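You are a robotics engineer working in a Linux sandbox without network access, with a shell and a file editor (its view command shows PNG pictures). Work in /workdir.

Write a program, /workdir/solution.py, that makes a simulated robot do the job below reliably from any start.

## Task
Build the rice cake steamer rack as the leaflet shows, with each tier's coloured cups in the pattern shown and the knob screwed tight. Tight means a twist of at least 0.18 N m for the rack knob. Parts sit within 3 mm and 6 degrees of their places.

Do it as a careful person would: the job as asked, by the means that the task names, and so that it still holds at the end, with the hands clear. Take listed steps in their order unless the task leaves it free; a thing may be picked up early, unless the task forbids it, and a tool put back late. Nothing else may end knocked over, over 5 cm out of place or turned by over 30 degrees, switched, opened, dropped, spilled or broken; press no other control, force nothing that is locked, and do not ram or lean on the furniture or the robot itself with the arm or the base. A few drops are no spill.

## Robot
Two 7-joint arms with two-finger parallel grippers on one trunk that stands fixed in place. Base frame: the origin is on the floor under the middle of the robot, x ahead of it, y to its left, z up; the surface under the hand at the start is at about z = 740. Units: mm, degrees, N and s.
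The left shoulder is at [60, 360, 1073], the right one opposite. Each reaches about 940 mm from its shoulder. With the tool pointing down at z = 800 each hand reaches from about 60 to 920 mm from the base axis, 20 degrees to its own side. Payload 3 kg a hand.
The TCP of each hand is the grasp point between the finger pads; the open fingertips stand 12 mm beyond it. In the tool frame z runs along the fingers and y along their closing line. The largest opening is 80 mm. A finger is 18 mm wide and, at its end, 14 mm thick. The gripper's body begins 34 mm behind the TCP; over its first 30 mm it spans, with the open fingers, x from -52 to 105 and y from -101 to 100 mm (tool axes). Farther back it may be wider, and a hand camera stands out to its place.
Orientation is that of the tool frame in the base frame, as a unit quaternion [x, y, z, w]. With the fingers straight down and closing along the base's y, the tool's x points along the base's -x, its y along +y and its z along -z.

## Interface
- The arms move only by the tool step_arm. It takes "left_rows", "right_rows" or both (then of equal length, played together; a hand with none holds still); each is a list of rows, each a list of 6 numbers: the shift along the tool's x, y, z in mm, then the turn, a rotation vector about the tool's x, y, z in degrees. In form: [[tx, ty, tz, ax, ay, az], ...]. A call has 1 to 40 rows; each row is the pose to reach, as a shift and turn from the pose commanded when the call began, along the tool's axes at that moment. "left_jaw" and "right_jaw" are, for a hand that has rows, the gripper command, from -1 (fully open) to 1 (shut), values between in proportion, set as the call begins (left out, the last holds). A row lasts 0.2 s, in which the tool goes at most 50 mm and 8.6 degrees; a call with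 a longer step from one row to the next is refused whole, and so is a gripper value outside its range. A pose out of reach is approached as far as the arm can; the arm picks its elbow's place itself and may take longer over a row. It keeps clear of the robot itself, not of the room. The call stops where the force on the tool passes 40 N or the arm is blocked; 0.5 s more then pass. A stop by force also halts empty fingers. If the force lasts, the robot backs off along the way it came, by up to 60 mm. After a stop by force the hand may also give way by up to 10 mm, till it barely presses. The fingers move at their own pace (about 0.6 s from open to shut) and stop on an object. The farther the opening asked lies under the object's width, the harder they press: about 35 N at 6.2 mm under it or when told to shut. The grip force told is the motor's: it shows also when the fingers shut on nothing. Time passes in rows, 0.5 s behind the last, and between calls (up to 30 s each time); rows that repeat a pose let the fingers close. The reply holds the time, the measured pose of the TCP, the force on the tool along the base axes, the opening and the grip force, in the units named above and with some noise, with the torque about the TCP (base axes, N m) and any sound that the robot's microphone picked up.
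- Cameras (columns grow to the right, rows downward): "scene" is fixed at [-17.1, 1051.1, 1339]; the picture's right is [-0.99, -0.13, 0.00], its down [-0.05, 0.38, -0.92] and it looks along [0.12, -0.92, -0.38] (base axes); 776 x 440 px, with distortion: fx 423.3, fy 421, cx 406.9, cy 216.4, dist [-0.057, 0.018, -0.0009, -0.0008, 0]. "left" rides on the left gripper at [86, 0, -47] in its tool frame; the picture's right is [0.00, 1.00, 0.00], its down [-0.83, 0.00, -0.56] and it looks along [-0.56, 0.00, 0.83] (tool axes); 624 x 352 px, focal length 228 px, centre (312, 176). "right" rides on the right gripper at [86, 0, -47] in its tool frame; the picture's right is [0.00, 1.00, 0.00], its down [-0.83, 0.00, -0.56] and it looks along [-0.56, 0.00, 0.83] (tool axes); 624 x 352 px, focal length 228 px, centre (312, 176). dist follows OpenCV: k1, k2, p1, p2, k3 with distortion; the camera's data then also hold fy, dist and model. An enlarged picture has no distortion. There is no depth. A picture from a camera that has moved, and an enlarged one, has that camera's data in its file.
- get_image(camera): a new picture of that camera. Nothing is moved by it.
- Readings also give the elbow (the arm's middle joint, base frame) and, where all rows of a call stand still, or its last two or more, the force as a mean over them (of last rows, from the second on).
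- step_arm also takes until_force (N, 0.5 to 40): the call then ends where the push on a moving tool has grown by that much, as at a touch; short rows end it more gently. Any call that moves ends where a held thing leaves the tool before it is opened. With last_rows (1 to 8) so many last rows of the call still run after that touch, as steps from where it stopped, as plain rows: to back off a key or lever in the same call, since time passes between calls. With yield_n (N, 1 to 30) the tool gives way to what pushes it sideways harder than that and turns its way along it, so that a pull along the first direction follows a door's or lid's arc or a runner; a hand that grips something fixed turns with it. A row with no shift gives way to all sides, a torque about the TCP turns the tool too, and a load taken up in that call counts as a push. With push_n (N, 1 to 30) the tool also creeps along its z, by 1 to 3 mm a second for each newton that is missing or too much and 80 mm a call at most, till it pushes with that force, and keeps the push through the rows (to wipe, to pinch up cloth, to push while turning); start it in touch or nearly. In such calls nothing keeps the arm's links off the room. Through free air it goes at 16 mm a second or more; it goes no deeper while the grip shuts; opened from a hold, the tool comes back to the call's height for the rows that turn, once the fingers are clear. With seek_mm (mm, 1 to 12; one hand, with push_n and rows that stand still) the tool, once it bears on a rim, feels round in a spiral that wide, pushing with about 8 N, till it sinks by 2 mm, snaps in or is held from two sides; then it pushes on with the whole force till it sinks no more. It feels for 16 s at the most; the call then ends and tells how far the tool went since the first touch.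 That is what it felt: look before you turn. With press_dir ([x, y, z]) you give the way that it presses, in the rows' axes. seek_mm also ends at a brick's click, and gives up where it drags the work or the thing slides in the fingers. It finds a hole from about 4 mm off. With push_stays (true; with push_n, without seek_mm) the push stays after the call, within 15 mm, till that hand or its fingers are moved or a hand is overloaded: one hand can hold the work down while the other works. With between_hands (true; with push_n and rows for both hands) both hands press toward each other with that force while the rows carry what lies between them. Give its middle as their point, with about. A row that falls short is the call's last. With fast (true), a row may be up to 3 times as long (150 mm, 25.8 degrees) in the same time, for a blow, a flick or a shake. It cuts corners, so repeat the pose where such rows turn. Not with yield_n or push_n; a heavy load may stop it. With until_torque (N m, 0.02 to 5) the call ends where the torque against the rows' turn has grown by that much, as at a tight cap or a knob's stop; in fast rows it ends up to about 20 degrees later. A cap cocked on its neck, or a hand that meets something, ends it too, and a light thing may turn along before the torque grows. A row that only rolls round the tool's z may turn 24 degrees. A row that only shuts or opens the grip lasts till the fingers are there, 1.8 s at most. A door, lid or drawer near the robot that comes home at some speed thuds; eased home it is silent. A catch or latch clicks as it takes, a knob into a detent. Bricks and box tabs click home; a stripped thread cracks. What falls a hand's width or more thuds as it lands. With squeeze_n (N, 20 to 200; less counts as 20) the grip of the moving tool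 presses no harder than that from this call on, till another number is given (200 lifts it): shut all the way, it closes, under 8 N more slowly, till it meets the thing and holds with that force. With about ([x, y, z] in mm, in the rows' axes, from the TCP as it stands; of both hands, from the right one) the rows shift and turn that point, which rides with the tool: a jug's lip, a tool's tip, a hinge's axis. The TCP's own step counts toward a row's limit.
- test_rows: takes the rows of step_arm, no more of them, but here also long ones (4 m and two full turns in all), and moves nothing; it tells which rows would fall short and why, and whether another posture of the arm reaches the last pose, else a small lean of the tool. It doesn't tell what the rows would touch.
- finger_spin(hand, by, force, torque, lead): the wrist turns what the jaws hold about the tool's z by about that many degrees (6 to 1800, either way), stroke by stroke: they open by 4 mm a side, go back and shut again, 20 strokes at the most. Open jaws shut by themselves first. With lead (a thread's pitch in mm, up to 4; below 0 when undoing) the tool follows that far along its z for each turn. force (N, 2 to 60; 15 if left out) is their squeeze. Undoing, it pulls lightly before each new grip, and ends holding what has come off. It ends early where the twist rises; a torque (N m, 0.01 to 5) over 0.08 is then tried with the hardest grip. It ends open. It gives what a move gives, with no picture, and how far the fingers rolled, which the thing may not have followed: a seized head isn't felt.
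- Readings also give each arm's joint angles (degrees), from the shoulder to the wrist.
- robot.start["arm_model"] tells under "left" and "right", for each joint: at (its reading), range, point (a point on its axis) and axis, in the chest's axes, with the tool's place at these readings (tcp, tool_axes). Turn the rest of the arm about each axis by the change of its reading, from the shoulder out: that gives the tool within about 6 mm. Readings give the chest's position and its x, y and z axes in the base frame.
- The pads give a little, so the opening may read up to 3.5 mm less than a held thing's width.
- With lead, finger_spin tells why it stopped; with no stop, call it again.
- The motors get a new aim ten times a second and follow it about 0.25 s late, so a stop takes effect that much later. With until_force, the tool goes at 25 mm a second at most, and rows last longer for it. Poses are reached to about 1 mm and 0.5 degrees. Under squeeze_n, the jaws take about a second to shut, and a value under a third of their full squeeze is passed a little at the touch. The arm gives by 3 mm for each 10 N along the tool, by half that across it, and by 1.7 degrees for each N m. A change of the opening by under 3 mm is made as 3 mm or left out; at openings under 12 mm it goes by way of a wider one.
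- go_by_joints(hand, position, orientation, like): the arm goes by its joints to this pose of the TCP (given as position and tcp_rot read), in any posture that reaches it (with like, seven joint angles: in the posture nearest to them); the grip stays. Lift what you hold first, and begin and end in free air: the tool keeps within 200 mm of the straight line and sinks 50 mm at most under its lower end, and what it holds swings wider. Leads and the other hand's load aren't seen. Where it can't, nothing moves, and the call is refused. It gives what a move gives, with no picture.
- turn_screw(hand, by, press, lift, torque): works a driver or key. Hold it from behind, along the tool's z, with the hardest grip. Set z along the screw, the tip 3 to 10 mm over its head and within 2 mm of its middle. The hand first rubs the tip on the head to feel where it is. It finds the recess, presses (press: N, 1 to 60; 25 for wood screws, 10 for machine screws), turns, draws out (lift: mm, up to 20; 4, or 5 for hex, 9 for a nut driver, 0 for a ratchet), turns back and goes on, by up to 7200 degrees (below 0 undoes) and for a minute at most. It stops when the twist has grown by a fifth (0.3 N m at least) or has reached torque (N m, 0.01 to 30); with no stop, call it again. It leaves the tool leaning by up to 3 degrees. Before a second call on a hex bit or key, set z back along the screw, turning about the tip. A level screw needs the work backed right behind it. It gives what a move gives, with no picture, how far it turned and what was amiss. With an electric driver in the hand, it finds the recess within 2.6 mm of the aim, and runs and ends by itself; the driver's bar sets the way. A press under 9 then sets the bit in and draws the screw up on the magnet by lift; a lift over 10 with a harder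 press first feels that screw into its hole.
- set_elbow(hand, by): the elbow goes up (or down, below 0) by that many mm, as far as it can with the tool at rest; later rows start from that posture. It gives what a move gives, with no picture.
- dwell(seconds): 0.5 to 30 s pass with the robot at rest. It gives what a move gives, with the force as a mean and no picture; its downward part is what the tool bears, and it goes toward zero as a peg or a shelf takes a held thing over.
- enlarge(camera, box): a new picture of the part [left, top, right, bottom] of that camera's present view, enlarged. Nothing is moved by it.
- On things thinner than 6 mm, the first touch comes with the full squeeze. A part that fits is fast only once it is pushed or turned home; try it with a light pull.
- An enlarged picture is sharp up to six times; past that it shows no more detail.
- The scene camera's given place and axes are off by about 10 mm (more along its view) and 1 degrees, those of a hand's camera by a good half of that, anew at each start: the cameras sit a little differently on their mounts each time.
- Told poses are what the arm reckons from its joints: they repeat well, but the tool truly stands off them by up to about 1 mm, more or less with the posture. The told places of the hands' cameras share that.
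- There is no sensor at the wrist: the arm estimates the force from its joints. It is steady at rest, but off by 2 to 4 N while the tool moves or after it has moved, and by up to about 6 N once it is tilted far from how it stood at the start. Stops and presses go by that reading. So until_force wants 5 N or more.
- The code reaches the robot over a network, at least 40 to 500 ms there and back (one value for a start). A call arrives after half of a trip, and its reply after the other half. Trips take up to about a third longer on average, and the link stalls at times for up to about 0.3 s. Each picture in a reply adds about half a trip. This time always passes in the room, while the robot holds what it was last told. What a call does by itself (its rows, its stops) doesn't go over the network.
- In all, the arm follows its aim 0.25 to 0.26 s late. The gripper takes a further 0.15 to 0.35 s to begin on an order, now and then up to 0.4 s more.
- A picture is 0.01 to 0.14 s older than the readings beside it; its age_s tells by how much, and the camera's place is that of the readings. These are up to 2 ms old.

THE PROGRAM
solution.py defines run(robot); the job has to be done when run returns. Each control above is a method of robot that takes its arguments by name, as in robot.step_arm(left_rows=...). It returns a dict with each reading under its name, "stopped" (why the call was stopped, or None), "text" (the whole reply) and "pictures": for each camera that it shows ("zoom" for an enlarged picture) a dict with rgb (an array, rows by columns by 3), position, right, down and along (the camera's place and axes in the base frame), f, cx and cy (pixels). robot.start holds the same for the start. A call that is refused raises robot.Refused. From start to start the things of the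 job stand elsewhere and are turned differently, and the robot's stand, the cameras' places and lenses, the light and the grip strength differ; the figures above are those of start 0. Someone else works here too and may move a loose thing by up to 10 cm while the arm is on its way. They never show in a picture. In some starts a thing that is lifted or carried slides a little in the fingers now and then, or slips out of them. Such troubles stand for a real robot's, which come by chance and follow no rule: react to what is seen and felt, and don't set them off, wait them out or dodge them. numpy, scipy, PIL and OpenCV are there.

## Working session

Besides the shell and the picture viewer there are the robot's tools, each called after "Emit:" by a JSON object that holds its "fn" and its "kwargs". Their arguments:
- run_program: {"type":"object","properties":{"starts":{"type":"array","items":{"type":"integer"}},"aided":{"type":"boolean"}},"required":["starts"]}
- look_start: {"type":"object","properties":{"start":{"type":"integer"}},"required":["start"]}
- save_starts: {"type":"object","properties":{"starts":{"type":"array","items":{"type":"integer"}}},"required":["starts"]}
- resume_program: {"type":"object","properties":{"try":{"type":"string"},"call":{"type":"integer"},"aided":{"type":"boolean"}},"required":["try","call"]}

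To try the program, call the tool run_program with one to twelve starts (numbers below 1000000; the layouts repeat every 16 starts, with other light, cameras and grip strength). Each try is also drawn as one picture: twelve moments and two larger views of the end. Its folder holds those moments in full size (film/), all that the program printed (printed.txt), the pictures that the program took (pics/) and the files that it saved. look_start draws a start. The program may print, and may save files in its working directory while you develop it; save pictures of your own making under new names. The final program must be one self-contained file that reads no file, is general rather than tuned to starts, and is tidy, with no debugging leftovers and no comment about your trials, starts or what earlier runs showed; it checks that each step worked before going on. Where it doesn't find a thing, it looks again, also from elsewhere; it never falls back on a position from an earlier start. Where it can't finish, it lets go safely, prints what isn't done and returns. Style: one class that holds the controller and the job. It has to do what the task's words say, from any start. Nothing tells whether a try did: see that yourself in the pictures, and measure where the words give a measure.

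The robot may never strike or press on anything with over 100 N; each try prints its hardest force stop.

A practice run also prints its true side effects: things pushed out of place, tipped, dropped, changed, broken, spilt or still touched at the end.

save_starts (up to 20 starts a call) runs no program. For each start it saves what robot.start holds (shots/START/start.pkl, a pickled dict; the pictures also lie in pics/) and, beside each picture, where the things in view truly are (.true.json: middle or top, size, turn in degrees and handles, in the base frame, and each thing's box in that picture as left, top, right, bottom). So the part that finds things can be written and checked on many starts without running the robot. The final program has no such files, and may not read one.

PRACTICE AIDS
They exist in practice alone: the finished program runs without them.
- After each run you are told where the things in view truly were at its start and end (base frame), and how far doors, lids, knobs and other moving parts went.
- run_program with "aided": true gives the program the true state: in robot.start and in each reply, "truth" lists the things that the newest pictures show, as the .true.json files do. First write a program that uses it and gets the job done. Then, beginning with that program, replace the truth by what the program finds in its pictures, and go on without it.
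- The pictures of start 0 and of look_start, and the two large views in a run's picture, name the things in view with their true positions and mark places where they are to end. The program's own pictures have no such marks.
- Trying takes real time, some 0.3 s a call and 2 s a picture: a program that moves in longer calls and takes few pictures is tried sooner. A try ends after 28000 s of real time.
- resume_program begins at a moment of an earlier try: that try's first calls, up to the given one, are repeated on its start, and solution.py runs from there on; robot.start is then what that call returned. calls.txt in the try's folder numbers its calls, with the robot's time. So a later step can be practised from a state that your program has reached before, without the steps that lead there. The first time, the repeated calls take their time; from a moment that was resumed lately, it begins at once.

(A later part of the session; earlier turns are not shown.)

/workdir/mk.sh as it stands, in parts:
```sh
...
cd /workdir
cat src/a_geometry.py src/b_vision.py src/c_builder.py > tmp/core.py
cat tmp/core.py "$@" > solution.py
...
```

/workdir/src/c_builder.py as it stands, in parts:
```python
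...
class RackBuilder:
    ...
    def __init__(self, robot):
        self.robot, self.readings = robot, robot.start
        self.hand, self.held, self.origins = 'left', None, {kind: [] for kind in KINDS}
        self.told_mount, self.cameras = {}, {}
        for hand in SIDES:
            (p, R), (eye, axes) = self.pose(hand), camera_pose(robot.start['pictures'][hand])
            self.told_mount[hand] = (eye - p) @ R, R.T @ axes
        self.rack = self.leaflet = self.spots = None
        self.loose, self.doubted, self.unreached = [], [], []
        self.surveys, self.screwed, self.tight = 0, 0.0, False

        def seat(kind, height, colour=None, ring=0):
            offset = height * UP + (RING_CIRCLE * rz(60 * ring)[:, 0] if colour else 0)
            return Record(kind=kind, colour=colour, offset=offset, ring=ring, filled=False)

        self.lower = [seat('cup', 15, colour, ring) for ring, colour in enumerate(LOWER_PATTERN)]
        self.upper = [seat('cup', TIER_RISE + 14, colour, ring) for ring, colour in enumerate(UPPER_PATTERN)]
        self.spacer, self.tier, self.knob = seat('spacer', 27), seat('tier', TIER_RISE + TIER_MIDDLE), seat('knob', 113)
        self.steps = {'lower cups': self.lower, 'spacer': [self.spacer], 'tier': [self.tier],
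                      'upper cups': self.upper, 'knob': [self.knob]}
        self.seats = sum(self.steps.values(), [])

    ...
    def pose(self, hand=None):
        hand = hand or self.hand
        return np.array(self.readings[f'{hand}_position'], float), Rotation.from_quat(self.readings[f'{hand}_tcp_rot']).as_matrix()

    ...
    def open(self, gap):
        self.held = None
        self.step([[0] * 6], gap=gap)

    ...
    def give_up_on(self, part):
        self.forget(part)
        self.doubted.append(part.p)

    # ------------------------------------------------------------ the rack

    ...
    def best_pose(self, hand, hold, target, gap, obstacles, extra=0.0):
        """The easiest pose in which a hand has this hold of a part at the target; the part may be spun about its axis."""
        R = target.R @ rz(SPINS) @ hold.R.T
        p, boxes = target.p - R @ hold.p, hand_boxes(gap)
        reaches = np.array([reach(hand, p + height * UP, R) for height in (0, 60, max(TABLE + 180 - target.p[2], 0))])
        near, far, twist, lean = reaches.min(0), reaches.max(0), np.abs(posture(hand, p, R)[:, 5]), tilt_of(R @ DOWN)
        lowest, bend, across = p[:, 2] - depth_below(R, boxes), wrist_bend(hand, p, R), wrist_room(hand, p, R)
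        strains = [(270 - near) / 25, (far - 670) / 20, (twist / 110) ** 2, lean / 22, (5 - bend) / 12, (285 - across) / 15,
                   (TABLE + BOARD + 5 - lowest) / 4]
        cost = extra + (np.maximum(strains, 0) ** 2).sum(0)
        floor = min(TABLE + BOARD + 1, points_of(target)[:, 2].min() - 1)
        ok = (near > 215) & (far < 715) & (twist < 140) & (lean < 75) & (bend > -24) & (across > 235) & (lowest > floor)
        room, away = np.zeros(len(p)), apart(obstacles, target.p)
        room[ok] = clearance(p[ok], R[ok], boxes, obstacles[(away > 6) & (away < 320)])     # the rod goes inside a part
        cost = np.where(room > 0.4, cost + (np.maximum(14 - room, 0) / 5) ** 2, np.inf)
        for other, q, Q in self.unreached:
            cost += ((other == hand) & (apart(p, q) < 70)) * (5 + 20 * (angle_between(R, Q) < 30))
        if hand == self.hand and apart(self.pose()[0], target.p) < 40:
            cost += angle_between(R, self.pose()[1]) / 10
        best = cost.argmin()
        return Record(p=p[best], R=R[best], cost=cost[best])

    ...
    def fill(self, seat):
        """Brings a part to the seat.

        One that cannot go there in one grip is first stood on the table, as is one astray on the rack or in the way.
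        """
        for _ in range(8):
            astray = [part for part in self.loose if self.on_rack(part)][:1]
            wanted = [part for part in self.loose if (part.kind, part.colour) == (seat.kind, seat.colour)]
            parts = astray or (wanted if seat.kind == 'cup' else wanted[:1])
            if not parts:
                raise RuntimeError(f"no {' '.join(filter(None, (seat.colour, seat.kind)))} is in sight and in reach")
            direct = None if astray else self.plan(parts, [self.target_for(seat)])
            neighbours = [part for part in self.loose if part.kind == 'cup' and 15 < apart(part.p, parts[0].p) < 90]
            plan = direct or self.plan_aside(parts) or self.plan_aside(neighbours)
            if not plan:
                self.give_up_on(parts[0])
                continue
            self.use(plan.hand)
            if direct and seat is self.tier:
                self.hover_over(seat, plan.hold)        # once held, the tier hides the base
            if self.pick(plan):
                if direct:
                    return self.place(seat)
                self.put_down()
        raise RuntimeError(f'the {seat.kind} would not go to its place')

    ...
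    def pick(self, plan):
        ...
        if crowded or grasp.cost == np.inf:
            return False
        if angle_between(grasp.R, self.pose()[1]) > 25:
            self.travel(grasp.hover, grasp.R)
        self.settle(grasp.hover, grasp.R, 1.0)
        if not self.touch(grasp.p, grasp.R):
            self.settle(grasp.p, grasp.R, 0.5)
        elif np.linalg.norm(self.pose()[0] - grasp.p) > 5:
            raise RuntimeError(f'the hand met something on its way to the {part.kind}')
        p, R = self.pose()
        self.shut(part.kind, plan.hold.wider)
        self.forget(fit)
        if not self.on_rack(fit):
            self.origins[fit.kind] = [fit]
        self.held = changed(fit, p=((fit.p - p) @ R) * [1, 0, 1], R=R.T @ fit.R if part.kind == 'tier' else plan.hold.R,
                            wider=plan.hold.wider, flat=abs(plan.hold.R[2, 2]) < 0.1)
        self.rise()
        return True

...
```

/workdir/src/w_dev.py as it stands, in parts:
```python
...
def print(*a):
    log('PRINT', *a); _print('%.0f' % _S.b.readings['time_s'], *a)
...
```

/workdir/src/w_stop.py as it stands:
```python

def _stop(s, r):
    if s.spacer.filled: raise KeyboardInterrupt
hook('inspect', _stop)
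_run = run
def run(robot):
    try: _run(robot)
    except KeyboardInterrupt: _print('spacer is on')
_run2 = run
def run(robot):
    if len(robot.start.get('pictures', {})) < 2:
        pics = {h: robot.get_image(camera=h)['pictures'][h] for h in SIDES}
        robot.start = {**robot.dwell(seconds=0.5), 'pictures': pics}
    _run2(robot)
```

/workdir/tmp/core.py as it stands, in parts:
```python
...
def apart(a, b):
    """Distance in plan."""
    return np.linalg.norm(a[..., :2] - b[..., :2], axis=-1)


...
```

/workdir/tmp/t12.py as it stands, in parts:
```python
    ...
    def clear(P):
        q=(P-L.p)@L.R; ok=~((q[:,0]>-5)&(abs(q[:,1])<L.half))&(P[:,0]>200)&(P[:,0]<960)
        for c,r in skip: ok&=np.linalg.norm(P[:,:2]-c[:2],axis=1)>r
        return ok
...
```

```bash
cd /workdir && python - <<'E'
def sub(f,a,b):
    s=open(f).read(); assert s.count(a)==1,(a,s.count(a)); open(f,'w').write(s.replace(a,b))
C='src/c_builder.py'
sub(C,"self.loose, self.doubted, self.unreached = [], [], []","self.loose, self.doubted, self.unreached, self.blocked = [], [], [], []")
sub(C,'''        room, away = np.zeros(len(p)), apart(obstacles, target.p)
''','''        for grasp in self.blocked:
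            ok &= (np.linalg.norm(p - grasp.p, axis=1) > 8) | (np.abs(R[..., 1] @ grasp.R[:, 1]) < 0.9)
        room, away = np.zeros(len(p)), apart(obstacles, target.p)
''')
sub(C,'''> 5:
            raise RuntimeError(f'the hand met something on its way to the {part.kind}')
        p, R = self.pose()
''','''> 5:
            self.blocked.append(grasp)
            raise RuntimeError(f'the hand met something on its way to the {part.kind}')
        self.blocked.clear()
        p, R = self.pose()
''')
sub(C,'''        self.doubted.append(part.p)
''','''        self.doubted.append(part.p)
        self.blocked.clear()
''')
E
./mk.sh src/w_dev.py src/w_stop.py; sed -n 268,273p runs/031_start2000/calls.txt
```

```text
 1609 10312 82472 solution.py
268 523.7 s step_arm
269 525.5 s step_arm
270 527.0 s step_arm
271 528.1 s step_arm
272 530.4 s go_by_joints
273 534.3 s step_arm
```

Emit:
{"fn": "resume_program", "kwargs": {"try": "031_start2000", "call": 272, "aided": true}}

```text
start 2000: the program ran to its end; ended at 822 s after 143 calls; force stops 0; side effects: none; picture: runs/032_start2000/film.png
truly, at the start (base frame, mm): steamer rack base middle [575.0, -172.0, 800.0], turned -87.0 degrees; pink cake cup middle [672.0, 173.0, 762.0], turned -108.0 degrees; green cake cup middle [405.0, 122.0, 762.0], turned 64.0 degrees; pink cake cup middle [715.0, 254.0, 759.0], turned 135.0 degrees; green cake cup middle [498.0, 126.0, 762.0], turned -90.0 degrees; pink cake cup middle [492.0, 206.0, 762.0], turned 55.0 degrees; green cake cup middle [688.0, 19.0, 762.0], turned 125.0 degrees; yellow cake cup middle [485.0, 18.0, 762.0], turned 95.0 degrees; yellow cake cup middle [696.0, 92.0, 762.0], turned 6.0 degrees; purple cake cup middle [413.0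, 338.0, 754.0], turned -49.0 degrees; yellow cake cup middle [564.0, 46.0, 762.0], turned -172.0 degrees; yellow cake cup middle [576.0, 318.0, 754.0], turned -161.0 degrees; purple cake cup middle [580.0, 209.0, 762.0], turned -90.0 degrees; spacer tube middle [405.0, -233.0, 766.0], turned 18.0 degrees; steamer rack tier middle [598.0, -442.0, 767.0], turned 29.0 degrees; rack knob middle [367.0, -406.0, 755.0], turned -8.0 degrees
truly, at the end (base frame, mm): steamer rack base middle [575.0, -170.0, 800.0], turned -87.0 degrees; pink cake cup middle [629.0, -137.0, 770.0], turned -143.0 degrees; green cake cup middle [572.0, -107.0, 770.0], turned 97.0 degrees; pink cake cup middle [519.0, -140.0, 770.0], turned 118.0 degrees; green cake cup middle [521.0, -204.0, 770.0], turned 153.0 degrees; pink cake cup middle [578.0, -234.0, 770.0], turned -21.0 degrees; green cake cup middle [631.0, -199.0, 770.0], turned 57.0 degrees; yellow cake cup middle [485.0, 18.0, 762.0], turned 95.0 degrees; yellow cake cup middle [696.0, 92.0, 762.0], turned 6.0 degrees; purple cake cup middle [413.0, 338.0, 754.0], turned -49.0 degrees; yellow cake cup middle [556.0, 152.0, 767.0], turned -141.0 degrees; yellow cake cup middle [576.0, 318.0, 754.0], turned -161.0 degrees; purple cake cup middle [580.0, 210.0, 762.0], turned -90.0 degrees; spacer tube middle [575.0, -170.0, 782.0], turned 137.0 degrees; steamer rack tier middle [598.0, -442.0, 767.0], turned 29.0 degrees; rack knob middle [367.0, -406.0, 755.0], turned -8.0 degrees
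592 Setback: no green cup is in sight and in reach
657 Setback: the hand met something on its way to the spacer
691 Setback: no spacer is in sight and in reach
real 669 s, 140 calls
spacer is on
```

```bash
cd /workdir && awk '$1+0>=650' runs/032_start2000/dev.txt | grep -v "PLAN 1 0 .*q-1\|PLAN . 0 None\|sits True\|fit . (4, 0.5\|fit . (4, 3, 5)\|track True\|tier \|knob \|purple\|yellow\|JOINTS" | sed 's/np.float64//; s/mounts.*//' | cut -c1-150 | head -30
```

```text
 650.9 #59     fit 2 (4, 2.5, 6)  spacer [565.8 -34.5 750.1] tilt90.0 q0.72 err[-0.2 -0.5  0.1] T.tilt90 T.yaw-37
 652.5 #61    reply right [575.8, -21.4, 760.5] [0.3, 1.3, 0.5] 44.10 ["stopped in row 19 (right hand): the force on the tool changed by as much as wa
 657.0 #61 PRINT Setback: the hand met something on its way to the spacer
 691.0 #83 SURVEY 3 rack [ 576.  -171.7  755. ] -86.92 leaflet (array([ 783. , -110.5,  740. ]), 232) 
 691.0 #83       spacer [567.2 -32.5 749.5] tilt87.0 q0.63 m0.77 err[ 1.2  1.5 -0.5] T.tilt90 T.yaw-37
 691.0 #83 PLAN 8 1 None None
 691.0 #83 PRINT Setback: no spacer is in sight and in reach
 740.4 #104 SURVEY 4 rack [ 574.6 -171.8  755. ] -87.38 leaflet (array([ 783.6, -103.9,  740. ]), 230) 
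 740.4 #104       spacer [309.8 699.8 751. ] tilt96.1 q0.87 m0.61 err[-256.2  733.8    1. ] T.tilt90 T.yaw-37
 740.4 #104       spacer [568.  -33.8 751.5] tilt85.5 q0.61 m0.59 err[2.  0.2 1.5] T.tilt90 T.yaw-37
 740.4 #104 PLAN 1 0 0 ('left', ' spacer [309.8 699.8 751. ] tilt83.9 q0.87', 'pitch 70', 44, (21.2))
 756.0 #107     fit 1 (4, 2.5, 6)  spacer [308.4 699.8 751.2] tilt81.0 q0.14 err[-257.6  733.8    1.2] T.tilt90 T.yaw-37
 756.0 #107 PLAN 1 0 0 ('left', ' spacer [568.  -33.8 751.5] tilt85.5 q0.61', 'pitch -45', 44, (15.7))
 764.7 #111     fit 1 (4, 2.5, 6)  spacer [568.1 -35.4 750.7] tilt85.2 q0.39 err[ 2.1 -1.4  0.7] T.tilt90 T.yaw-37
 767.5 #113     fit 2 (4, 2.5, 6)  spacer [567.6 -34.7 749.1] tilt86.0 q0.35 err[ 1.6 -0.7 -0.9] T.tilt90 T.yaw-37
 770.4 #116    reply left [576.1, -21.3, 759.0] [1.4, 0.5, 1.7] 44.10 ["stopped in row 19 (left hand): the force on the tool changed by as much as was
 776.4 #117   shut spacer [576.2, -20.7, 758.7] 21.20 34.70
 785.1 #120   track False 14 [ 574.6 -171.8  755. ] -87.38 -87.38 err[0.6 0.2 0. ] T.tilt0 T.yaw-87
 796.1 #126   hold before [ 5.   0.  17.8] [-0.707, 0.0, -0.707]
 796.1 #126   hold [ 5.7  0.  18.8] [-0.721, 0.008, -0.693] 21.20  spacer [ 575.6 -171.4  917.6] tilt1.5 q0.81 err[ 0.6 -0.4 -1.4] T.tilt178 T.yaw137
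 810.4 #134   ROD spacer True [-0.5  0.3 -0.3] [0.5, 0.3, 0.8]
```

```bash
cd /workdir && python - <<'E'
def sub(f,a,b):
    s=open(f).read(); assert s.count(a)==1,(a,s.count(a)); open(f,'w').write(s.replace(a,b))
C='src/c_builder.py'
sub(C,'''        self.doubted.append(part.p)
        self.blocked.clear()
''','''        self.doubted.append(part.p)
''')
sub(C,'''            if not plan:
                self.give_up_on(parts[0])
                continue
''','''            if not plan:
                if not self.blocked:
                    self.give_up_on(parts[0])
                self.blocked.clear()                    # with no other grasp left, a blocked one is tried again
                continue
''')
E
./mk.sh && rm -rf src_033 && cp -r src src_033 && diff <(cat src_027/a_geometry.py src_027/b_vision.py src_027/c_builder.py) solution.py | grep -c '^>' ; grep -c '^class ' solution.py; grep -n -i 'truth\|pickle\|DEV\b' solution.py; python -c "print([(3004+17*k,(3004+17*k)%16) for k in range(24)])"
```

```text
 1510  9567 76147 solution.py
50
1
[(3004, 12), (3021, 13), (3038, 14), (3055, 15), (3072, 0), (3089, 1), (3106, 2), (3123, 3), (3140, 4), (3157, 5), (3174, 6), (3191, 7), (3208, 8), (3225, 9), (3242, 10), (3259, 11), (3276, 12), (3293, 13), (3310, 14), (3327, 15), (3344, 0), (3361, 1), (3378, 2), (3395, 3)]
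```

Emit:
{"fn": "run_program", "kwargs": {"starts": [3004,3021,3038,3055,3072,3089,3106,3123,3140,3157,3174,3191], "aided": false}}

```text
start 3004: the program ran to its end; ended at 1460 s after 850 calls; force stops 0; side effects: none; picture: runs/033_start3004/film.png
truly, at the start (base frame, mm): steamer rack base middle [518.0, 59.0, 800.0], turned -90.0 degrees; pink cake cup middle [542.0, 392.0, 762.0], turned -95.0 degrees; green cake cup middle [331.0, 219.0, 762.0], turned 115.0 degrees; pink cake cup middle [400.0, 532.0, 754.0], turned 175.0 degrees; green cake cup middle [277.0, 368.0, 762.0], turned 88.0 degrees; pink cake cup middle [568.0, 309.0, 762.0], turned 52.0 degrees; green cake cup middle [578.0, 218.0, 762.0], turned 25.0 degrees; yellow cake cup middle [766.0, 418.0, 754.0], turned 82.0 degrees; yellow cake cup middle [670.0, 504.0, 754.0], turned -159.0 degrees; purple cake cup middle [315.0, 444.0, 762.0], turned -5.0 degrees; yellow cake cup middle [478.0, 205.0, 762.0], turned -55.0 degrees; yellow cake cup middle [255.0, 439.0, 759.0], turned 83.0 degrees; purple cake cup middle [472.0, 406.0, 762.0], turned -91.0 degrees; spacer tube middle [315.0, -395.0, 766.0], turned 1.0 degrees; steamer rack tier middle [543.0, -232.0, 767.0], turned 178.0 degrees; rack knob middle [332.0, -52.0, 755.0], turned -71.0 degrees
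truly, at the end (base frame, mm): steamer rack base middle [514.0, 64.0, 800.0], turned -93.0 degrees; pink cake cup middle [572.0, 93.0, 770.0], turned -168.0 degrees; green cake cup middle [456.0, 34.0, 770.0], turned 142.0 degrees; pink cake cup middle [459.0, 99.0, 770.0], turned -34.0 degrees; green cake cup middle [516.0, 129.0, 770.0], turned -74.0 degrees; green cake cup middle [569.0, 29.0, 770.0], turned 12.0 degrees; yellow cake cup middle [511.0, 1.0, 826.0], turned 80.0 degrees; yellow cake cup middle [517.0, 127.0, 826.0], turned 159.0 degrees; yellow cake cup middle [462.0, 101.0, 826.0], turned -41.0 degrees; purple cake cup middle [572.0, 93.0, 826.0], turned -143.0 degrees; spacer tube middle [514.0, 64.0, 782.0], turned 90.0 degrees; steamer rack tier middle [514.0, 64.0, 827.0], turned -153.0 degrees; rack knob middle [514.0, 64.0, 861.0], turned -101.0 degrees; white cake box right front ear middle [361.0, 699.0, 741.0], turned to -0.0 degrees (shut 90.0, open 0.0); white cake box right side middle [468.0, 699.0, 741.0], turned to -0.0 degrees (shut 90.0, open 0.0); folded orange t-shirt middle [605.0, -525.0, 771.0], turned -89.0 degrees
truly, parts that move: white cake box right front ear turns from 90 (shut) to 0 (open) degrees: -0 at the start, -0 to -0 on the way, -0 at the end; white cake box right side turns from 90 (shut) to 0 (open) degrees: -0 at the start, -0 to -0 on the way, -0 at the end
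Setback: the cup did not go home
Setback: the cup cannot be put in place as it is held
Setback: the cup cannot be put in place as it is held
Setback: the cup did not go home
Setback: the cup did not go home
The knob takes 0.21 N m.
The knob takes 0.23 N m.
The rack is built.

start 3021: the program ran to its end; ended at 1122 s after 594 calls; force stops 0; side effects: none; picture: runs/033_start3021/film.png
truly, at the start (base frame, mm): steamer rack base middle [529.0, 12.0, 800.0], turned -97.0 degrees; pink cake cup middle [810.0, 390.0, 754.0], turned -115.0 degrees; green cake cup middle [445.0, 535.0, 754.0], turned -3.0 degrees; pink cake cup middle [611.0, 287.0, 762.0], turned 89.0 degrees; green cake cup middle [578.0, 540.0, 754.0], turned 91.0 degrees; pink cake cup middle [401.0, 450.0, 762.0], turned -17.0 degrees; green cake cup middle [617.0, 208.0, 762.0], turned 127.0 degrees; yellow cake cup middle [414.0, 209.0, 762.0], turned 57.0 degrees; yellow cake cup middle [719.0, 403.0, 754.0], turned 165.0 degrees; purple cake cup middle [326.0, 236.0, 759.0], turned 151.0 degrees; yellow cake cup middle [442.0, 289.0, 762.0], turned 106.0 degrees; yellow cake cup middle [310.0, 460.0, 754.0], turned -124.0 degrees; purple cake cup middle [542.0, 413.0, 762.0], turned -90.0 degrees; spacer tube middle [297.0, -303.0, 750.0], turned -89.0 degrees; steamer rack tier middle [618.0, -285.0, 767.0], turned -176.0 degrees; rack knob middle [354.0, -12.0, 755.0], turned -109.0 degrees
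truly, at the end (base frame, mm): steamer rack base middle [528.0, 12.0, 800.0], turned -97.0 degrees; pink cake cup middle [521.0, -52.0, 770.0], turned 158.0 degrees; green cake cup middle [469.0, -12.0, 770.0], turned 59.0 degrees; pink cake cup middle [586.0, 36.0, 770.0], turned 21.0 degrees; green cake cup middle [537.0, 76.0, 770.0], turned 84.0 degrees; pink cake cup middle [477.0, 51.0, 770.0], turned 16.0 degrees; green cake cup middle [579.0, -28.0, 770.0], turned 110.0 degrees; yellow cake cup middle [579.0, -27.0, 826.0], turned 43.0 degrees; yellow cake cup middle [535.0, 75.0, 826.0], turned 129.0 degrees; purple cake cup middle [586.0, 36.0, 826.0], turned 47.0 degrees; yellow cake cup middle [521.0, -52.0, 826.0], turned 68.0 degrees; yellow cake cup middle [477.0, 50.0, 826.0], turned 70.0 degrees; purple cake cup middle [470.0, -14.0, 826.0], turned -87.0 degrees; steamer rack tier middle [527.0, 12.0, 827.0], turned -157.0 degrees; rack knob middle [528.0, 12.0, 861.0], turned 157.0 degrees; white cake box right front ear middle [411.0, 699.0, 741.0], turned to -0.0 degrees (shut 90.0, open 0.0)
truly, parts that move: white cake box right front ear turns from 90 (shut) to 0 (open) degrees: -0 at the start, -0 to -0 on the way, -0 at the end
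Setback: a cup is not in its place
The knob takes 0.32 N m.
The rack is built.

start 3038: the program ran to its end; ended at 952 s after 526 calls; force stops 0; side effects: none; picture: runs/033_start3038/film.png
truly, at the start (base frame, mm): steamer rack base middle [531.0, -109.0, 800.0], turned -95.0 degrees; pink cake cup middle [577.0, 60.0, 762.0], turned 28.0 degrees; green cake cup middle [387.0, 98.0, 762.0], turned -69.0 degrees; pink cake cup middle [411.0, 356.0, 754.0], turned 165.0 degrees; green cake cup middle [336.0, 298.0, 762.0], turned 94.0 degrees; pink cake cup middle [652.0, 142.0, 762.0], turned -50.0 degrees; green cake cup middle [796.0, 201.0, 754.0], turned -81.0 degrees; yellow cake cup middle [467.0, 61.0, 762.0], turned 19.0 degrees; yellow cake cup middle [644.0, 258.0, 762.0], turned -141.0 degrees; purple cake cup middle [325.0, 192.0, 759.0], turned 16.0 degrees; yellow cake cup middle [422.0, 195.0, 762.0], turned 153.0 degrees; yellow cake cup middle [672.0, 384.0, 754.0], turned -108.0 degrees; purple cake cup middle [542.0, 263.0, 762.0], turned -90.0 degrees; spacer tube middle [676.0, -196.0, 766.0], turned 134.0 degrees; steamer rack tier middle [402.0, -489.0, 766.0], turned -88.0 degrees; rack knob middle [337.0, -154.0, 755.0], turned -90.0 degrees
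truly, at the end (base frame, mm): steamer rack base middle [530.0, -110.0, 800.0], turned -97.0 degrees; pink cake cup middle [523.0, -174.0, 770.0], turned -28.0 degrees; green cake cup middle [583.0, -149.0, 770.0], turned -55.0 degrees; pink cake cup middle [478.0, -71.0, 770.0], turned 58.0 degrees; green cake cup middle [470.0, -135.0, 770.0], turned -37.0 degrees; yellow cake cup middle [523.0, -173.0, 826.0], turned -67.0 degrees; yellow cake cup middle [539.0, -45.0, 826.0], turned -157.0 degrees; purple cake cup middle [473.0, -135.0, 826.0], turned -126.0 degrees; yellow cake cup middle [582.0, -147.0, 826.0], turned 136.0 degrees; yellow cake cup middle [480.0, -72.0, 826.0], turned 165.0 degrees; purple cake cup middle [589.0, -84.0, 826.0], turned -97.0 degrees; steamer rack tier middle [531.0, -110.0, 827.0], turned -37.0 degrees; rack knob middle [530.0, -110.0, 861.0], turned -86.0 degrees; white cake box right front ear middle [411.0, 549.0, 741.0], turned to -0.0 degrees (shut 90.0, open 0.0); white cake box front wall middle [413.0, 660.0, 741.0], turned to -0.0 degrees (shut 90.0, open 0.0); white cake box wall top middle [385.0, 660.0, 741.0], turned to -0.0 degrees (shut 90.0, open 0.0)
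truly, parts that move: white cake box right front ear turns from 90 (shut) to 0 (open) degrees: -0 at the start, -0 to -0 on the way, -0 at the end; white cake box front wall turns from 90 (shut) to 0 (open) degrees: -0 at the start, -0 to -0 on the way, -0 at the end; white cake box wall top turns from 90 (shut) to 0 (open) degrees: -0 at the start, -0 to -0 on the way, -0 at the end
The knob takes 0.44 N m.
The rack is built.

start 3055: the program ran to its end; ended at 915 s after 533 calls; force stops 0; side effects: none; picture: runs/033_start3055/film.png
truly, at the start (base frame, mm): steamer rack base middle [513.0, 82.0, 800.0], turned -102.0 degrees; pink cake cup middle [476.0, 336.0, 762.0], turned -87.0 degrees; green cake cup middle [266.0, 266.0, 754.0], turned 168.0 degrees; pink cake cup middle [733.0, 504.0, 754.0], turned -102.0 degrees; green cake cup middle [408.0, 380.0, 762.0], turned -90.0 degrees; pink cake cup middle [466.0, 586.0, 754.0], turned 116.0 degrees; green cake cup middle [644.0, 571.0, 754.0], turned -51.0 degrees; yellow cake cup middle [592.0, 418.0, 762.0], turned -81.0 degrees; yellow cake cup middle [687.0, 395.0, 754.0], turned 160.0 degrees; purple cake cup middle [340.0, 580.0, 754.0], turned -93.0 degrees; yellow cake cup middle [500.0, 258.0, 762.0], turned -54.0 degrees; yellow cake cup middle [315.0, 426.0, 762.0], turned -177.0 degrees; purple cake cup middle [491.0, 463.0, 762.0], turned -90.0 degrees; spacer tube middle [323.0, 59.0, 766.0], turned 180.0 degrees; steamer rack tier middle [502.0, -188.0, 767.0], turned -82.0 degrees; rack knob middle [335.0, -146.0, 763.0], turned 166.0 degrees
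truly, at the end (base frame, mm): steamer rack base middle [512.0, 81.0, 800.0], turned -104.0 degrees; pink cake cup middle [573.0, 100.0, 770.0], turned -160.0 degrees; green cake cup middle [451.0, 64.0, 770.0], turned -55.0 degrees; pink cake cup middle [466.0, 125.0, 770.0], turned -115.0 degrees; green cake cup middle [527.0, 143.0, 770.0], turned -114.0 degrees; yellow cake cup middle [558.0, 36.0, 826.0], turned -124.0 degrees; yellow cake cup middle [528.0, 143.0, 826.0], turned 127.0 degrees; purple cake cup middle [451.0, 64.0, 826.0], turned 12.0 degrees; yellow cake cup middle [497.0, 19.0, 826.0], turned -118.0 degrees; yellow cake cup middle [466.0, 126.0, 826.0], turned -2.0 degrees; purple cake cup middle [574.0, 99.0, 826.0], turned -164.0 degrees; steamer rack tier middle [513.0, 81.0, 827.0], turned -44.0 degrees; rack knob middle [512.0, 81.0, 861.0], turned 169.0 degrees; folded orange t-shirt middle [605.0, -474.0, 771.0], turned -89.0 degrees; wide white board middle [450.0, 380.0, 744.0], turned -90.0 degrees; white cake box right front ear middle [361.0, 750.0, 741.0], turned to -0.0 degrees (shut 90.0, open 0.0)
truly, parts that move: white cake box right front ear turns from 90 (shut) to 0 (open) degrees: -0 at the start, -0 to -0 on the way, -0 at the end
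Setback: no purple cup is in sight and in reach
The knob takes 0.49 N m.
The rack is built.

start 3072: the program ran to its end; ended at 877 s after 516 calls; force stops 0; side effects: none; picture: runs/033_start3072/film.png
truly, at the start (base frame, mm): steamer rack base middle [575.0, -172.0, 800.0], turned -87.0 degrees; pink cake cup middle [672.0, 173.0, 762.0], turned -108.0 degrees; green cake cup middle [405.0, 122.0, 762.0], turned 64.0 degrees; pink cake cup middle [715.0, 254.0, 759.0], turned 135.0 degrees; green cake cup middle [498.0, 126.0, 762.0], turned -90.0 degrees; pink cake cup middle [492.0, 206.0, 762.0], turned 55.0 degrees; green cake cup middle [688.0, 19.0, 762.0], turned 125.0 degrees; yellow cake cup middle [485.0, 18.0, 762.0], turned 95.0 degrees; yellow cake cup middle [696.0, 92.0, 762.0], turned 6.0 degrees; purple cake cup middle [413.0, 338.0, 754.0], turned -49.0 degrees; yellow cake cup middle [564.0, 46.0, 762.0], turned -172.0 degrees; yellow cake cup middle [576.0, 318.0, 754.0], turned -161.0 degrees; purple cake cup middle [580.0, 209.0, 762.0], turned -90.0 degrees; spacer tube middle [405.0, -233.0, 766.0], turned 18.0 degrees; steamer rack tier middle [598.0, -442.0, 767.0], turned 29.0 degrees; rack knob middle [367.0, -406.0, 755.0], turned -8.0 degrees
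truly, at the end (base frame, mm): steamer rack base middle [573.0, -173.0, 800.0], turned -87.0 degrees; pink cake cup middle [517.0, -142.0, 770.0], turned 120.0 degrees; green cake cup middle [519.0, -207.0, 770.0], turned 144.0 degrees; pink cake cup middle [577.0, -237.0, 770.0], turned -12.0 degrees; yellow cake cup middle [577.0, -238.0, 826.0], turned 78.0 degrees; yellow cake cup middle [572.0, -109.0, 826.0], turned 79.0 degrees; purple cake cup middle [520.0, -207.0, 826.0], turned -116.0 degrees; yellow cake cup middle [629.0, -202.0, 826.0], turned 150.0 degrees; yellow cake cup middle [517.0, -144.0, 826.0], turned 162.0 degrees; purple cake cup middle [627.0, -139.0, 826.0], turned -127.0 degrees; steamer rack tier middle [573.0, -173.0, 827.0], turned 33.0 degrees; rack knob middle [573.0, -173.0, 861.0], turned -53.0 degrees; white cake box inner wall middle [408.0, 610.0, 741.0], turned to -0.0 degrees (shut 90.0, open 0.0); white cake box wall top middle [435.0, 610.0, 741.0], turned to -0.0 degrees (shut 90.0, open 0.0); white cake box front wall middle [462.0, 610.0, 741.0], turned to -0.0 degrees (shut 90.0, open 0.0); white cake box right front ear middle [461.0, 500.0, 741.0], turned to -0.0 degrees (shut 90.0, open 0.0)
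truly, parts that move: white cake box inner wall turns from 90 (shut) to 0 (open) degrees: -0 at the start, -0 to -0 on the way, -0 at the end; white cake box wall top turns from 90 (shut) to 0 (open) degrees: -0 at the start, -0 to -0 on the way, -0 at the end; white cake box front wall turns from 90 (shut) to 0 (open) degrees: -0 at the start, -0 to -0 on the way, -0 at the end; white cake box right front ear turns from 90 (shut) to 0 (open) degrees: -0 at the start, -0 to -0 on the way, -0 at the end
The knob takes 0.27 N m.
The rack is built.

start 3089: the program ran to its end; ended at 999 s after 557 calls; force stops 0; side effects: none; picture: runs/033_start3089/film.png
truly, at the start (base frame, mm): steamer rack base middle [552.0, -80.0, 800.0], turned -101.0 degrees; pink cake cup middle [377.0, 219.0, 762.0], turned -40.0 degrees; green cake cup middle [306.0, 116.0, 754.0], turned -10.0 degrees; pink cake cup middle [677.0, 365.0, 758.0], turned 34.0 degrees; green cake cup middle [661.0, 194.0, 762.0], turned 101.0 degrees; pink cake cup middle [326.0, 304.0, 759.0], turned 33.0 degrees; green cake cup middle [619.0, 96.0, 759.0], turned 28.0 degrees; yellow cake cup middle [474.0, 96.0, 759.0], turned 75.0 degrees; yellow cake cup middle [813.0, 223.0, 754.0], turned 158.0 degrees; purple cake cup middle [464.0, 429.0, 754.0], turned -8.0 degrees; yellow cake cup middle [591.0, 401.0, 754.0], turned -125.0 degrees; yellow cake cup middle [349.0, 401.0, 754.0], turned 110.0 degrees; purple cake cup middle [542.0, 313.0, 762.0], turned -90.0 degrees; spacer tube middle [350.0, -181.0, 750.0], turned -2.0 degrees; steamer rack tier middle [537.0, -360.0, 767.0], turned -94.0 degrees; rack knob middle [360.0, -304.0, 763.0], turned 57.0 degrees
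truly, at the end (base frame, mm): steamer rack base middle [553.0, -80.0, 800.0], turned -111.0 degrees; pink cake cup middle [530.0, -142.0, 770.0], turned -110.0 degrees; green cake cup middle [491.0, -91.0, 770.0], turned 49.0 degrees; green cake cup middle [594.0, -132.0, 770.0], turned 66.0 degrees; pink cake cup middle [511.0, -32.0, 770.0], turned -118.0 degrees; green cake cup middle [575.0, -20.0, 770.0], turned 50.0 degrees; yellow cake cup middle [576.0, -21.0, 826.0], turned 87.0 degrees; yellow cake cup middle [530.0, -140.0, 826.0], turned 48.0 degrees; purple cake cup middle [617.0, -71.0, 826.0], turned -78.0 degrees; yellow cake cup middle [594.0, -130.0, 826.0], turned 145.0 degrees; yellow cake cup middle [512.0, -32.0, 826.0], turned -41.0 degrees; purple cake cup middle [491.0, -91.0, 826.0], turned -90.0 degrees; steamer rack tier middle [554.0, -80.0, 827.0], turned -51.0 degrees; rack knob middle [553.0, -80.0, 861.0], turned 33.0 degrees; white cake box right front ear middle [411.0, 599.0, 741.0], turned to -0.0 degrees (shut 90.0, open 0.0); white cake box right side middle [518.0, 599.0, 741.0], turned to -0.0 degrees (shut 90.0, open 0.0)
truly, parts that move: white cake box right front ear turns from 90 (shut) to 0 (open) degrees: -0 at the start, -0 to -0 on the way, -0 at the end; white cake box right side turns from 90 (shut) to 0 (open) degrees: -0 at the start, -0 to -0 on the way, -0 at the end
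Setback: the tier slipped out of the fingers
The knob takes 0.38 N m.
The rack is built.

start 3106: the program ran to its end; ended at 859 s after 523 calls; force stops 0; side effects: none; picture: runs/033_start3106/film.png
truly, at the start (base frame, mm): steamer rack base middle [575.0, -103.0, 800.0], turned -91.0 degrees; pink cake cup middle [562.0, 73.0, 762.0], turned -92.0 degrees; green cake cup middle [409.0, 58.0, 762.0], turned -178.0 degrees; pink cake cup middle [496.0, 219.0, 762.0], turned 163.0 degrees; green cake cup middle [504.0, 152.0, 762.0], turned -92.0 degrees; pink cake cup middle [386.0, 227.0, 762.0], turned 147.0 degrees; green cake cup middle [556.0, 376.0, 754.0], turned -14.0 degrees; yellow cake cup middle [501.0, 69.0, 762.0], turned -92.0 degrees; yellow cake cup middle [874.0, 214.0, 754.0], turned -5.0 degrees; purple cake cup middle [473.0, 379.0, 754.0], turned 28.0 degrees; yellow cake cup middle [675.0, 142.0, 762.0], turned -16.0 degrees; yellow cake cup middle [422.0, 156.0, 762.0], turned -92.0 degrees; purple cake cup middle [591.0, 232.0, 762.0], turned -92.0 degrees; spacer tube middle [435.0, -458.0, 774.0], turned -94.0 degrees; steamer rack tier middle [518.0, -315.0, 767.0], turned 3.0 degrees; rack knob middle [374.0, -191.0, 755.0], turned -148.0 degrees
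truly, at the end (base frame, mm): steamer rack base middle [574.0, -103.0, 800.0], turned -90.0 degrees; green cake cup middle [575.0, -38.0, 770.0], turned -120.0 degrees; pink cake cup middle [573.0, -168.0, 770.0], turned 92.0 degrees; green cake cup middle [517.0, -134.0, 770.0], turned 137.0 degrees; pink cake cup middle [519.0, -69.0, 770.0], turned -133.0 degrees; green cake cup middle [630.0, -135.0, 770.0], turned -35.0 degrees; yellow cake cup middle [574.0, -166.0, 826.0], turned -103.0 degrees; yellow cake cup middle [518.0, -71.0, 826.0], turned -35.0 degrees; purple cake cup middle [520.0, -134.0, 826.0], turned 37.0 degrees; yellow cake cup middle [574.0, -40.0, 826.0], turned -34.0 degrees; yellow cake cup middle [628.0, -135.0, 826.0], turned -103.0 degrees; purple cake cup middle [628.0, -70.0, 826.0], turned -93.0 degrees; steamer rack tier middle [574.0, -103.0, 827.0], turned 30.0 degrees; rack knob middle [574.0, -103.0, 861.0], turned 160.0 degrees; white cake box right front ear middle [461.0, 549.0, 741.0], turned to -0.0 degrees (shut 90.0, open 0.0); white cake box inner wall middle [408.0, 660.0, 741.0], turned to -0.0 degrees (shut 90.0, open 0.0)
truly, parts that move: white cake box right front ear turns from 90 (shut) to 0 (open) degrees: -0 at the start, -0 to -0 on the way, -0 at the end; white cake box inner wall turns from 90 (shut) to 0 (open) degrees: -0 at the start, -0 to -0 on the way, -0 at the end
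The knob takes 0.44 N m.
The rack is built.

start 3123: the program ran to its end; ended at 1031 s after 531 calls; force stops 0; side effects: none; picture: runs/033_start3123/film.png
truly, at the start (base frame, mm): steamer rack base middle [572.0, -77.0, 800.0], turned -101.0 degrees; pink cake cup middle [591.0, 230.0, 762.0], turned -90.0 degrees; green cake cup middle [373.0, 135.0, 759.0], turned 118.0 degrees; pink cake cup middle [458.0, 434.0, 754.0], turned -60.0 degrees; green cake cup middle [726.0, 312.0, 759.0], turned 115.0 degrees; pink cake cup middle [547.0, 456.0, 754.0], turned 82.0 degrees; green cake cup middle [520.0, 164.0, 762.0], turned 2.0 degrees; yellow cake cup middle [497.0, 243.0, 762.0], turned -6.0 degrees; yellow cake cup middle [709.0, 152.0, 762.0], turned 36.0 degrees; purple cake cup middle [424.0, 300.0, 762.0], turned -3.0 degrees; yellow cake cup middle [592.0, 147.0, 762.0], turned -90.0 degrees; yellow cake cup middle [425.0, 230.0, 762.0], turned -90.0 degrees; purple cake cup middle [591.0, 313.0, 762.0], turned -90.0 degrees; steamer rack tier middle [595.0, -336.0, 767.0], turned 6.0 degrees; wide white board middle [550.0, 230.0, 744.0], turned -90.0 degrees; steamer leaflet middle [901.0, -76.0, 873.0], turned -97.0 degrees
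truly, at the end (base frame, mm): steamer rack base middle [573.0, -76.0, 800.0], turned -110.0 degrees; green cake cup middle [509.0, -88.0, 770.0], turned -111.0 degrees; pink cake cup middle [532.0, -27.0, 770.0], turned -60.0 degrees; green cake cup middle [614.0, -125.0, 770.0], turned 42.0 degrees; pink cake cup middle [550.0, -136.0, 770.0], turned -18.0 degrees; green cake cup middle [594.0, -14.0, 770.0], turned 40.0 degrees; yellow cake cup middle [614.0, -126.0, 826.0], turned -86.0 degrees; yellow cake cup middle [594.0, -17.0, 826.0], turned 6.0 degrees; purple cake cup middle [635.0, -65.0, 826.0], turned -53.0 degrees; yellow cake cup middle [531.0, -28.0, 826.0], turned -131.0 degrees; yellow cake cup middle [551.0, -136.0, 826.0], turned -140.0 degrees; purple cake cup middle [509.0, -89.0, 826.0], turned -90.0 degrees; steamer rack tier middle [572.0, -76.0, 827.0], turned 10.0 degrees; rack knob middle [573.0, -76.0, 861.0], turned -66.0 degrees; white cake box right front ear middle [461.0, 599.0, 741.0], turned to -0.0 degrees (shut 90.0, open 0.0); white cake box inner wall middle [408.0, 710.0, 741.0], turned to -0.0 degrees (shut 90.0, open 0.0)
truly, parts that move: white cake box right side turns from 90 (shut) to 0 (open) degrees: -0 at the start, -0 to -0 on the way, -0 at the end; white cake box right front ear turns from 90 (shut) to 0 (open) degrees: -0 at the start, -0 to -0 on the way, -0 at the end; white cake box right back ear turns from 90 (shut) to 0 (open) degrees: 0 at the start, 0 to 0 on the way, 0 at the end; white cake box inner wall turns from 90 (shut) to 0 (open) degrees: -0 at the start, -0 to -0 on the way, -0 at the end
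The knob takes 0.32 N m.
The rack is built.

start 3140: the program ran to its end; ended at 1090 s after 638 calls; force stops 0; side effects: none; picture: runs/033_start3140/film.png
truly, at the start (base frame, mm): steamer rack base middle [492.0, 1.0, 800.0], turned -81.0 degrees; pink cake cup middle [276.0, 374.0, 759.0], turned -171.0 degrees; green cake cup middle [273.0, 186.0, 759.0], turned 86.0 degrees; pink cake cup middle [376.0, 475.0, 754.0], turned -149.0 degrees; green cake cup middle [291.0, 451.0, 754.0], turned 36.0 degrees; pink cake cup middle [606.0, 211.0, 762.0], turned 180.0 degrees; green cake cup middle [709.0, 335.0, 754.0], turned 8.0 degrees; yellow cake cup middle [414.0, 186.0, 762.0], turned 25.0 degrees; yellow cake cup middle [581.0, 298.0, 762.0], turned -117.0 degrees; purple cake cup middle [390.0, 337.0, 762.0], turned -173.0 degrees; yellow cake cup middle [492.0, 197.0, 762.0], turned -90.0 degrees; yellow cake cup middle [326.0, 280.0, 762.0], turned -90.0 degrees; purple cake cup middle [492.0, 363.0, 762.0], turned -90.0 degrees; spacer tube middle [355.0, 18.0, 766.0], turned 173.0 degrees; steamer rack tier middle [501.0, -233.0, 767.0], turned -178.0 degrees; steamer leaflet middle [770.0, 20.0, 873.0], turned -93.0 degrees
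truly, at the end (base frame, mm): steamer rack base middle [490.0, 3.0, 800.0], turned -89.0 degrees; pink cake cup middle [433.0, 35.0, 770.0], turned -69.0 degrees; green cake cup middle [489.0, 69.0, 770.0], turned -157.0 degrees; pink cake cup middle [546.0, 37.0, 770.0], turned 142.0 degrees; green cake cup middle [434.0, -30.0, 770.0], turned -68.0 degrees; pink cake cup middle [492.0, -62.0, 770.0], turned 99.0 degrees; green cake cup middle [548.0, -28.0, 770.0], turned -51.0 degrees; yellow cake cup middle [493.0, -59.0, 826.0], turned 27.0 degrees; yellow cake cup middle [489.0, 66.0, 826.0], turned -136.0 degrees; purple cake cup middle [546.0, 37.0, 826.0], turned 177.0 degrees; yellow cake cup middle [547.0, -27.0, 826.0], turned -49.0 degrees; yellow cake cup middle [435.0, 34.0, 826.0], turned -114.0 degrees; purple cake cup middle [437.0, -28.0, 826.0], turned -79.0 degrees; steamer rack tier middle [490.0, 4.0, 827.0], turned -149.0 degrees; rack knob middle [490.0, 3.0, 861.0], turned -123.0 degrees; white cake box right front ear middle [361.0, 649.0, 741.0], turned to -0.0 degrees (shut 90.0, open 0.0)
truly, parts that move: white cake box right side turns from 90 (shut) to 0 (open) degrees: -0 at the start, -0 to -0 on the way, -0 at the end; white cake box right front ear turns from 90 (shut) to 0 (open) degrees: -0 at the start, -0 to -0 on the way, -0 at the end
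Setback: the cup did not go home
Setback: the cup cannot be put in place as it is held
The knob takes 0.45 N m.
The rack is built.

start 3157: the program ran to its end; ended at 823 s after 525 calls; force stops 0; side effects: none; picture: runs/033_start3157/film.png
truly, at the start (base frame, mm): steamer rack base middle [579.0, 30.0, 800.0], turned -89.0 degrees; pink cake cup middle [484.0, 409.0, 758.0], turned -89.0 degrees; green cake cup middle [520.0, 206.0, 762.0], turned -80.0 degrees; pink cake cup middle [702.0, 466.0, 754.0], turned -131.0 degrees; green cake cup middle [488.0, 286.0, 762.0], turned 170.0 degrees; pink cake cup middle [608.0, 211.0, 762.0], turned -151.0 degrees; green cake cup middle [671.0, 294.0, 762.0], turned 69.0 degrees; yellow cake cup middle [353.0, 211.0, 758.0], turned 13.0 degrees; yellow cake cup middle [403.0, 465.0, 754.0], turned 129.0 degrees; purple cake cup middle [653.0, 366.0, 762.0], turned 179.0 degrees; yellow cake cup middle [598.0, 475.0, 754.0], turned -108.0 degrees; yellow cake cup middle [415.0, 308.0, 762.0], turned 11.0 degrees; purple cake cup middle [572.0, 355.0, 762.0], turned -90.0 degrees; spacer tube middle [446.0, -112.0, 766.0], turned 85.0 degrees; steamer rack tier middle [616.0, -330.0, 767.0], turned 8.0 degrees; rack knob middle [566.0, -115.0, 755.0], turned 55.0 degrees
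truly, at the end (base frame, mm): steamer rack base middle [578.0, 29.0, 800.0], turned -91.0 degrees; pink cake cup middle [524.0, 63.0, 770.0], turned -41.0 degrees; green cake cup middle [523.0, -1.0, 770.0], turned 25.0 degrees; green cake cup middle [580.0, 94.0, 770.0], turned 168.0 degrees; pink cake cup middle [577.0, -35.0, 770.0], turned 147.0 degrees; green cake cup middle [633.0, -3.0, 770.0], turned 57.0 degrees; yellow cake cup middle [576.0, -35.0, 826.0], turned -88.0 degrees; yellow cake cup middle [525.0, 62.0, 826.0], turned 108.0 degrees; purple cake cup middle [522.0, 0.0, 826.0], turned -173.0 degrees; yellow cake cup middle [581.0, 93.0, 826.0], turned -150.0 degrees; yellow cake cup middle [632.0, -6.0, 826.0], turned -10.0 degrees; purple cake cup middle [635.0, 59.0, 826.0], turned -142.0 degrees; steamer rack tier middle [578.0, 29.0, 827.0], turned 28.0 degrees; rack knob middle [578.0, 29.0, 861.0], turned 12.0 degrees; white cake box right front ear middle [461.0, 650.0, 741.0], turned to -0.0 degrees (shut 90.0, open 0.0); white cake box right side middle [568.0, 650.0, 741.0], turned to -0.0 degrees (shut 90.0, open 0.0)
truly, parts that move: white cake box right side turns from 90 (shut) to 0 (open) degrees: -0 at the start, -0 to -0 on the way, -0 at the end; white cake box right front ear turns from 90 (shut) to 0 (open) degrees: -0 at the start, -0 to -0 on the way, -0 at the end
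The knob takes 0.38 N m.
The rack is built.

start 3174: the program ran to its end; ended at 834 s after 520 calls; force stops 0; side effects: none; picture: runs/033_start3174/film.png
truly, at the start (base frame, mm): steamer rack base middle [557.0, 62.0, 800.0], turned -92.0 degrees; pink cake cup middle [541.0, 330.0, 762.0], turned -90.0 degrees; green cake cup middle [316.0, 253.0, 754.0], turned 26.0 degrees; pink cake cup middle [592.0, 556.0, 754.0], turned 61.0 degrees; green cake cup middle [392.0, 510.0, 754.0], turned 167.0 degrees; pink cake cup middle [634.0, 339.0, 762.0], turned 37.0 degrees; green cake cup middle [638.0, 212.0, 762.0], turned 31.0 degrees; yellow cake cup middle [441.0, 210.0, 762.0], turned 38.0 degrees; yellow cake cup middle [763.0, 384.0, 754.0], turned -55.0 degrees; purple cake cup middle [400.0, 406.0, 762.0], turned -21.0 degrees; yellow cake cup middle [541.0, 247.0, 762.0], turned -90.0 degrees; yellow cake cup middle [375.0, 330.0, 762.0], turned -90.0 degrees; purple cake cup middle [541.0, 413.0, 762.0], turned -90.0 degrees; spacer tube middle [370.0, -63.0, 750.0], turned -2.0 degrees; steamer rack tier middle [567.0, -242.0, 767.0], turned -87.0 degrees; wide white board middle [500.0, 330.0, 744.0], turned -90.0 degrees
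truly, at the end (base frame, mm): steamer rack base middle [556.0, 62.0, 800.0], turned -113.0 degrees; green cake cup middle [493.0, 53.0, 770.0], turned -98.0 degrees; pink cake cup middle [518.0, 114.0, 770.0], turned 96.0 degrees; green cake cup middle [581.0, 121.0, 770.0], turned 105.0 degrees; pink cake cup middle [532.0, 2.0, 770.0], turned -59.0 degrees; green cake cup middle [596.0, 10.0, 770.0], turned -2.0 degrees; yellow cake cup middle [594.0, 8.0, 826.0], turned 15.0 degrees; yellow cake cup middle [582.0, 119.0, 826.0], turned -93.0 degrees; purple cake cup middle [493.0, 53.0, 826.0], turned 46.0 degrees; yellow cake cup middle [530.0, 2.0, 826.0], turned -164.0 degrees; yellow cake cup middle [519.0, 111.0, 826.0], turned -133.0 degrees; purple cake cup middle [620.0, 68.0, 826.0], turned -164.0 degrees; steamer rack tier middle [557.0, 61.0, 827.0], turned -114.0 degrees; rack knob middle [556.0, 62.0, 861.0], turned 42.0 degrees; white cake box right front ear middle [411.0, 700.0, 741.0], turned to -0.0 degrees (shut 90.0, open 0.0); white cake box right side middle [518.0, 700.0, 741.0], turned to -0.0 degrees (shut 90.0, open 0.0)
truly, parts that move: white cake box right front ear turns from 90 (shut) to 0 (open) degrees: -0 at the start, -0 to -0 on the way, -0 at the end; white cake box right back ear turns from 90 (shut) to 0 (open) degrees: 0 at the start, 0 to 0 on the way, 0 at the end; white cake box right side turns from 90 (shut) to 0 (open) degrees: -0 at the start, -0 to -0 on the way, -0 at the end
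The knob takes 0.25 N m.
The rack is built.

start 3191: the program ran to its end; ended at 1136 s after 583 calls; force stops 0; side effects: none; picture: runs/033_start3191/film.png
truly, at the start (base frame, mm): steamer rack base middle [477.0, 73.0, 800.0], turned -83.0 degrees; pink cake cup middle [401.0, 343.0, 762.0], turned -27.0 degrees; green cake cup middle [271.0, 225.0, 758.0], turned -116.0 degrees; pink cake cup middle [688.0, 394.0, 754.0], turned 17.0 degrees; green cake cup middle [660.0, 304.0, 754.0], turned 82.0 degrees; pink cake cup middle [403.0, 536.0, 754.0], turned 178.0 degrees; green cake cup middle [562.0, 226.0, 762.0], turned 79.0 degrees; yellow cake cup middle [408.0, 247.0, 762.0], turned -90.0 degrees; yellow cake cup middle [561.0, 387.0, 762.0], turned -162.0 degrees; purple cake cup middle [606.0, 506.0, 754.0], turned -135.0 degrees; yellow cake cup middle [491.0, 247.0, 762.0], turned -90.0 degrees; yellow cake cup middle [260.0, 379.0, 754.0], turned 82.0 degrees; purple cake cup middle [491.0, 413.0, 762.0], turned -90.0 degrees; spacer tube middle [272.0, -292.0, 766.0], turned 177.0 degrees; steamer rack tier middle [425.0, -165.0, 767.0], turned 93.0 degrees; rack knob middle [259.0, -207.0, 755.0], turned 174.0 degrees
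truly, at the end (base frame, mm): steamer rack base middle [478.0, 72.0, 800.0], turned -87.0 degrees; pink cake cup middle [422.0, 101.0, 770.0], turned -135.0 degrees; green cake cup middle [474.0, 136.0, 770.0], turned 36.0 degrees; pink cake cup middle [532.0, 106.0, 770.0], turned 0.0 degrees; green cake cup middle [424.0, 38.0, 770.0], turned -44.0 degrees; yellow cake cup middle [535.0, 43.0, 826.0], turned -117.0 degrees; yellow cake cup middle [476.0, 134.0, 826.0], turned 171.0 degrees; purple cake cup middle [425.0, 35.0, 826.0], turned -132.0 degrees; yellow cake cup middle [482.0, 7.0, 826.0], turned -127.0 degrees; yellow cake cup middle [421.0, 98.0, 826.0], turned 57.0 degrees; purple cake cup middle [533.0, 105.0, 826.0], turned -137.0 degrees; steamer rack tier middle [478.0, 71.0, 827.0], turned 93.0 degrees; rack knob middle [478.0, 72.0, 861.0], turned -154.0 degrees; white cake box right front ear middle [361.0, 700.0, 741.0], turned to -0.0 degrees (shut 90.0, open 0.0); white cake box right side middle [468.0, 700.0, 741.0], turned to -0.0 degrees (shut 90.0, open 0.0); folded orange t-shirt middle [605.0, -524.0, 771.0], turned -89.0 degrees
truly, parts that move: white cake box right front ear turns from 90 (shut) to 0 (open) degrees: -0 at the start, -0 to -0 on the way, -0 at the end; white cake box right side turns from 90 (shut) to 0 (open) degrees: -0 at the start, -0 to -0 on the way, -0 at the end
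Setback: no purple cup is in sight and in reach
Setback: the cup cannot be put in place as it is held
The knob takes 0.41 N m.
The rack is built.
```

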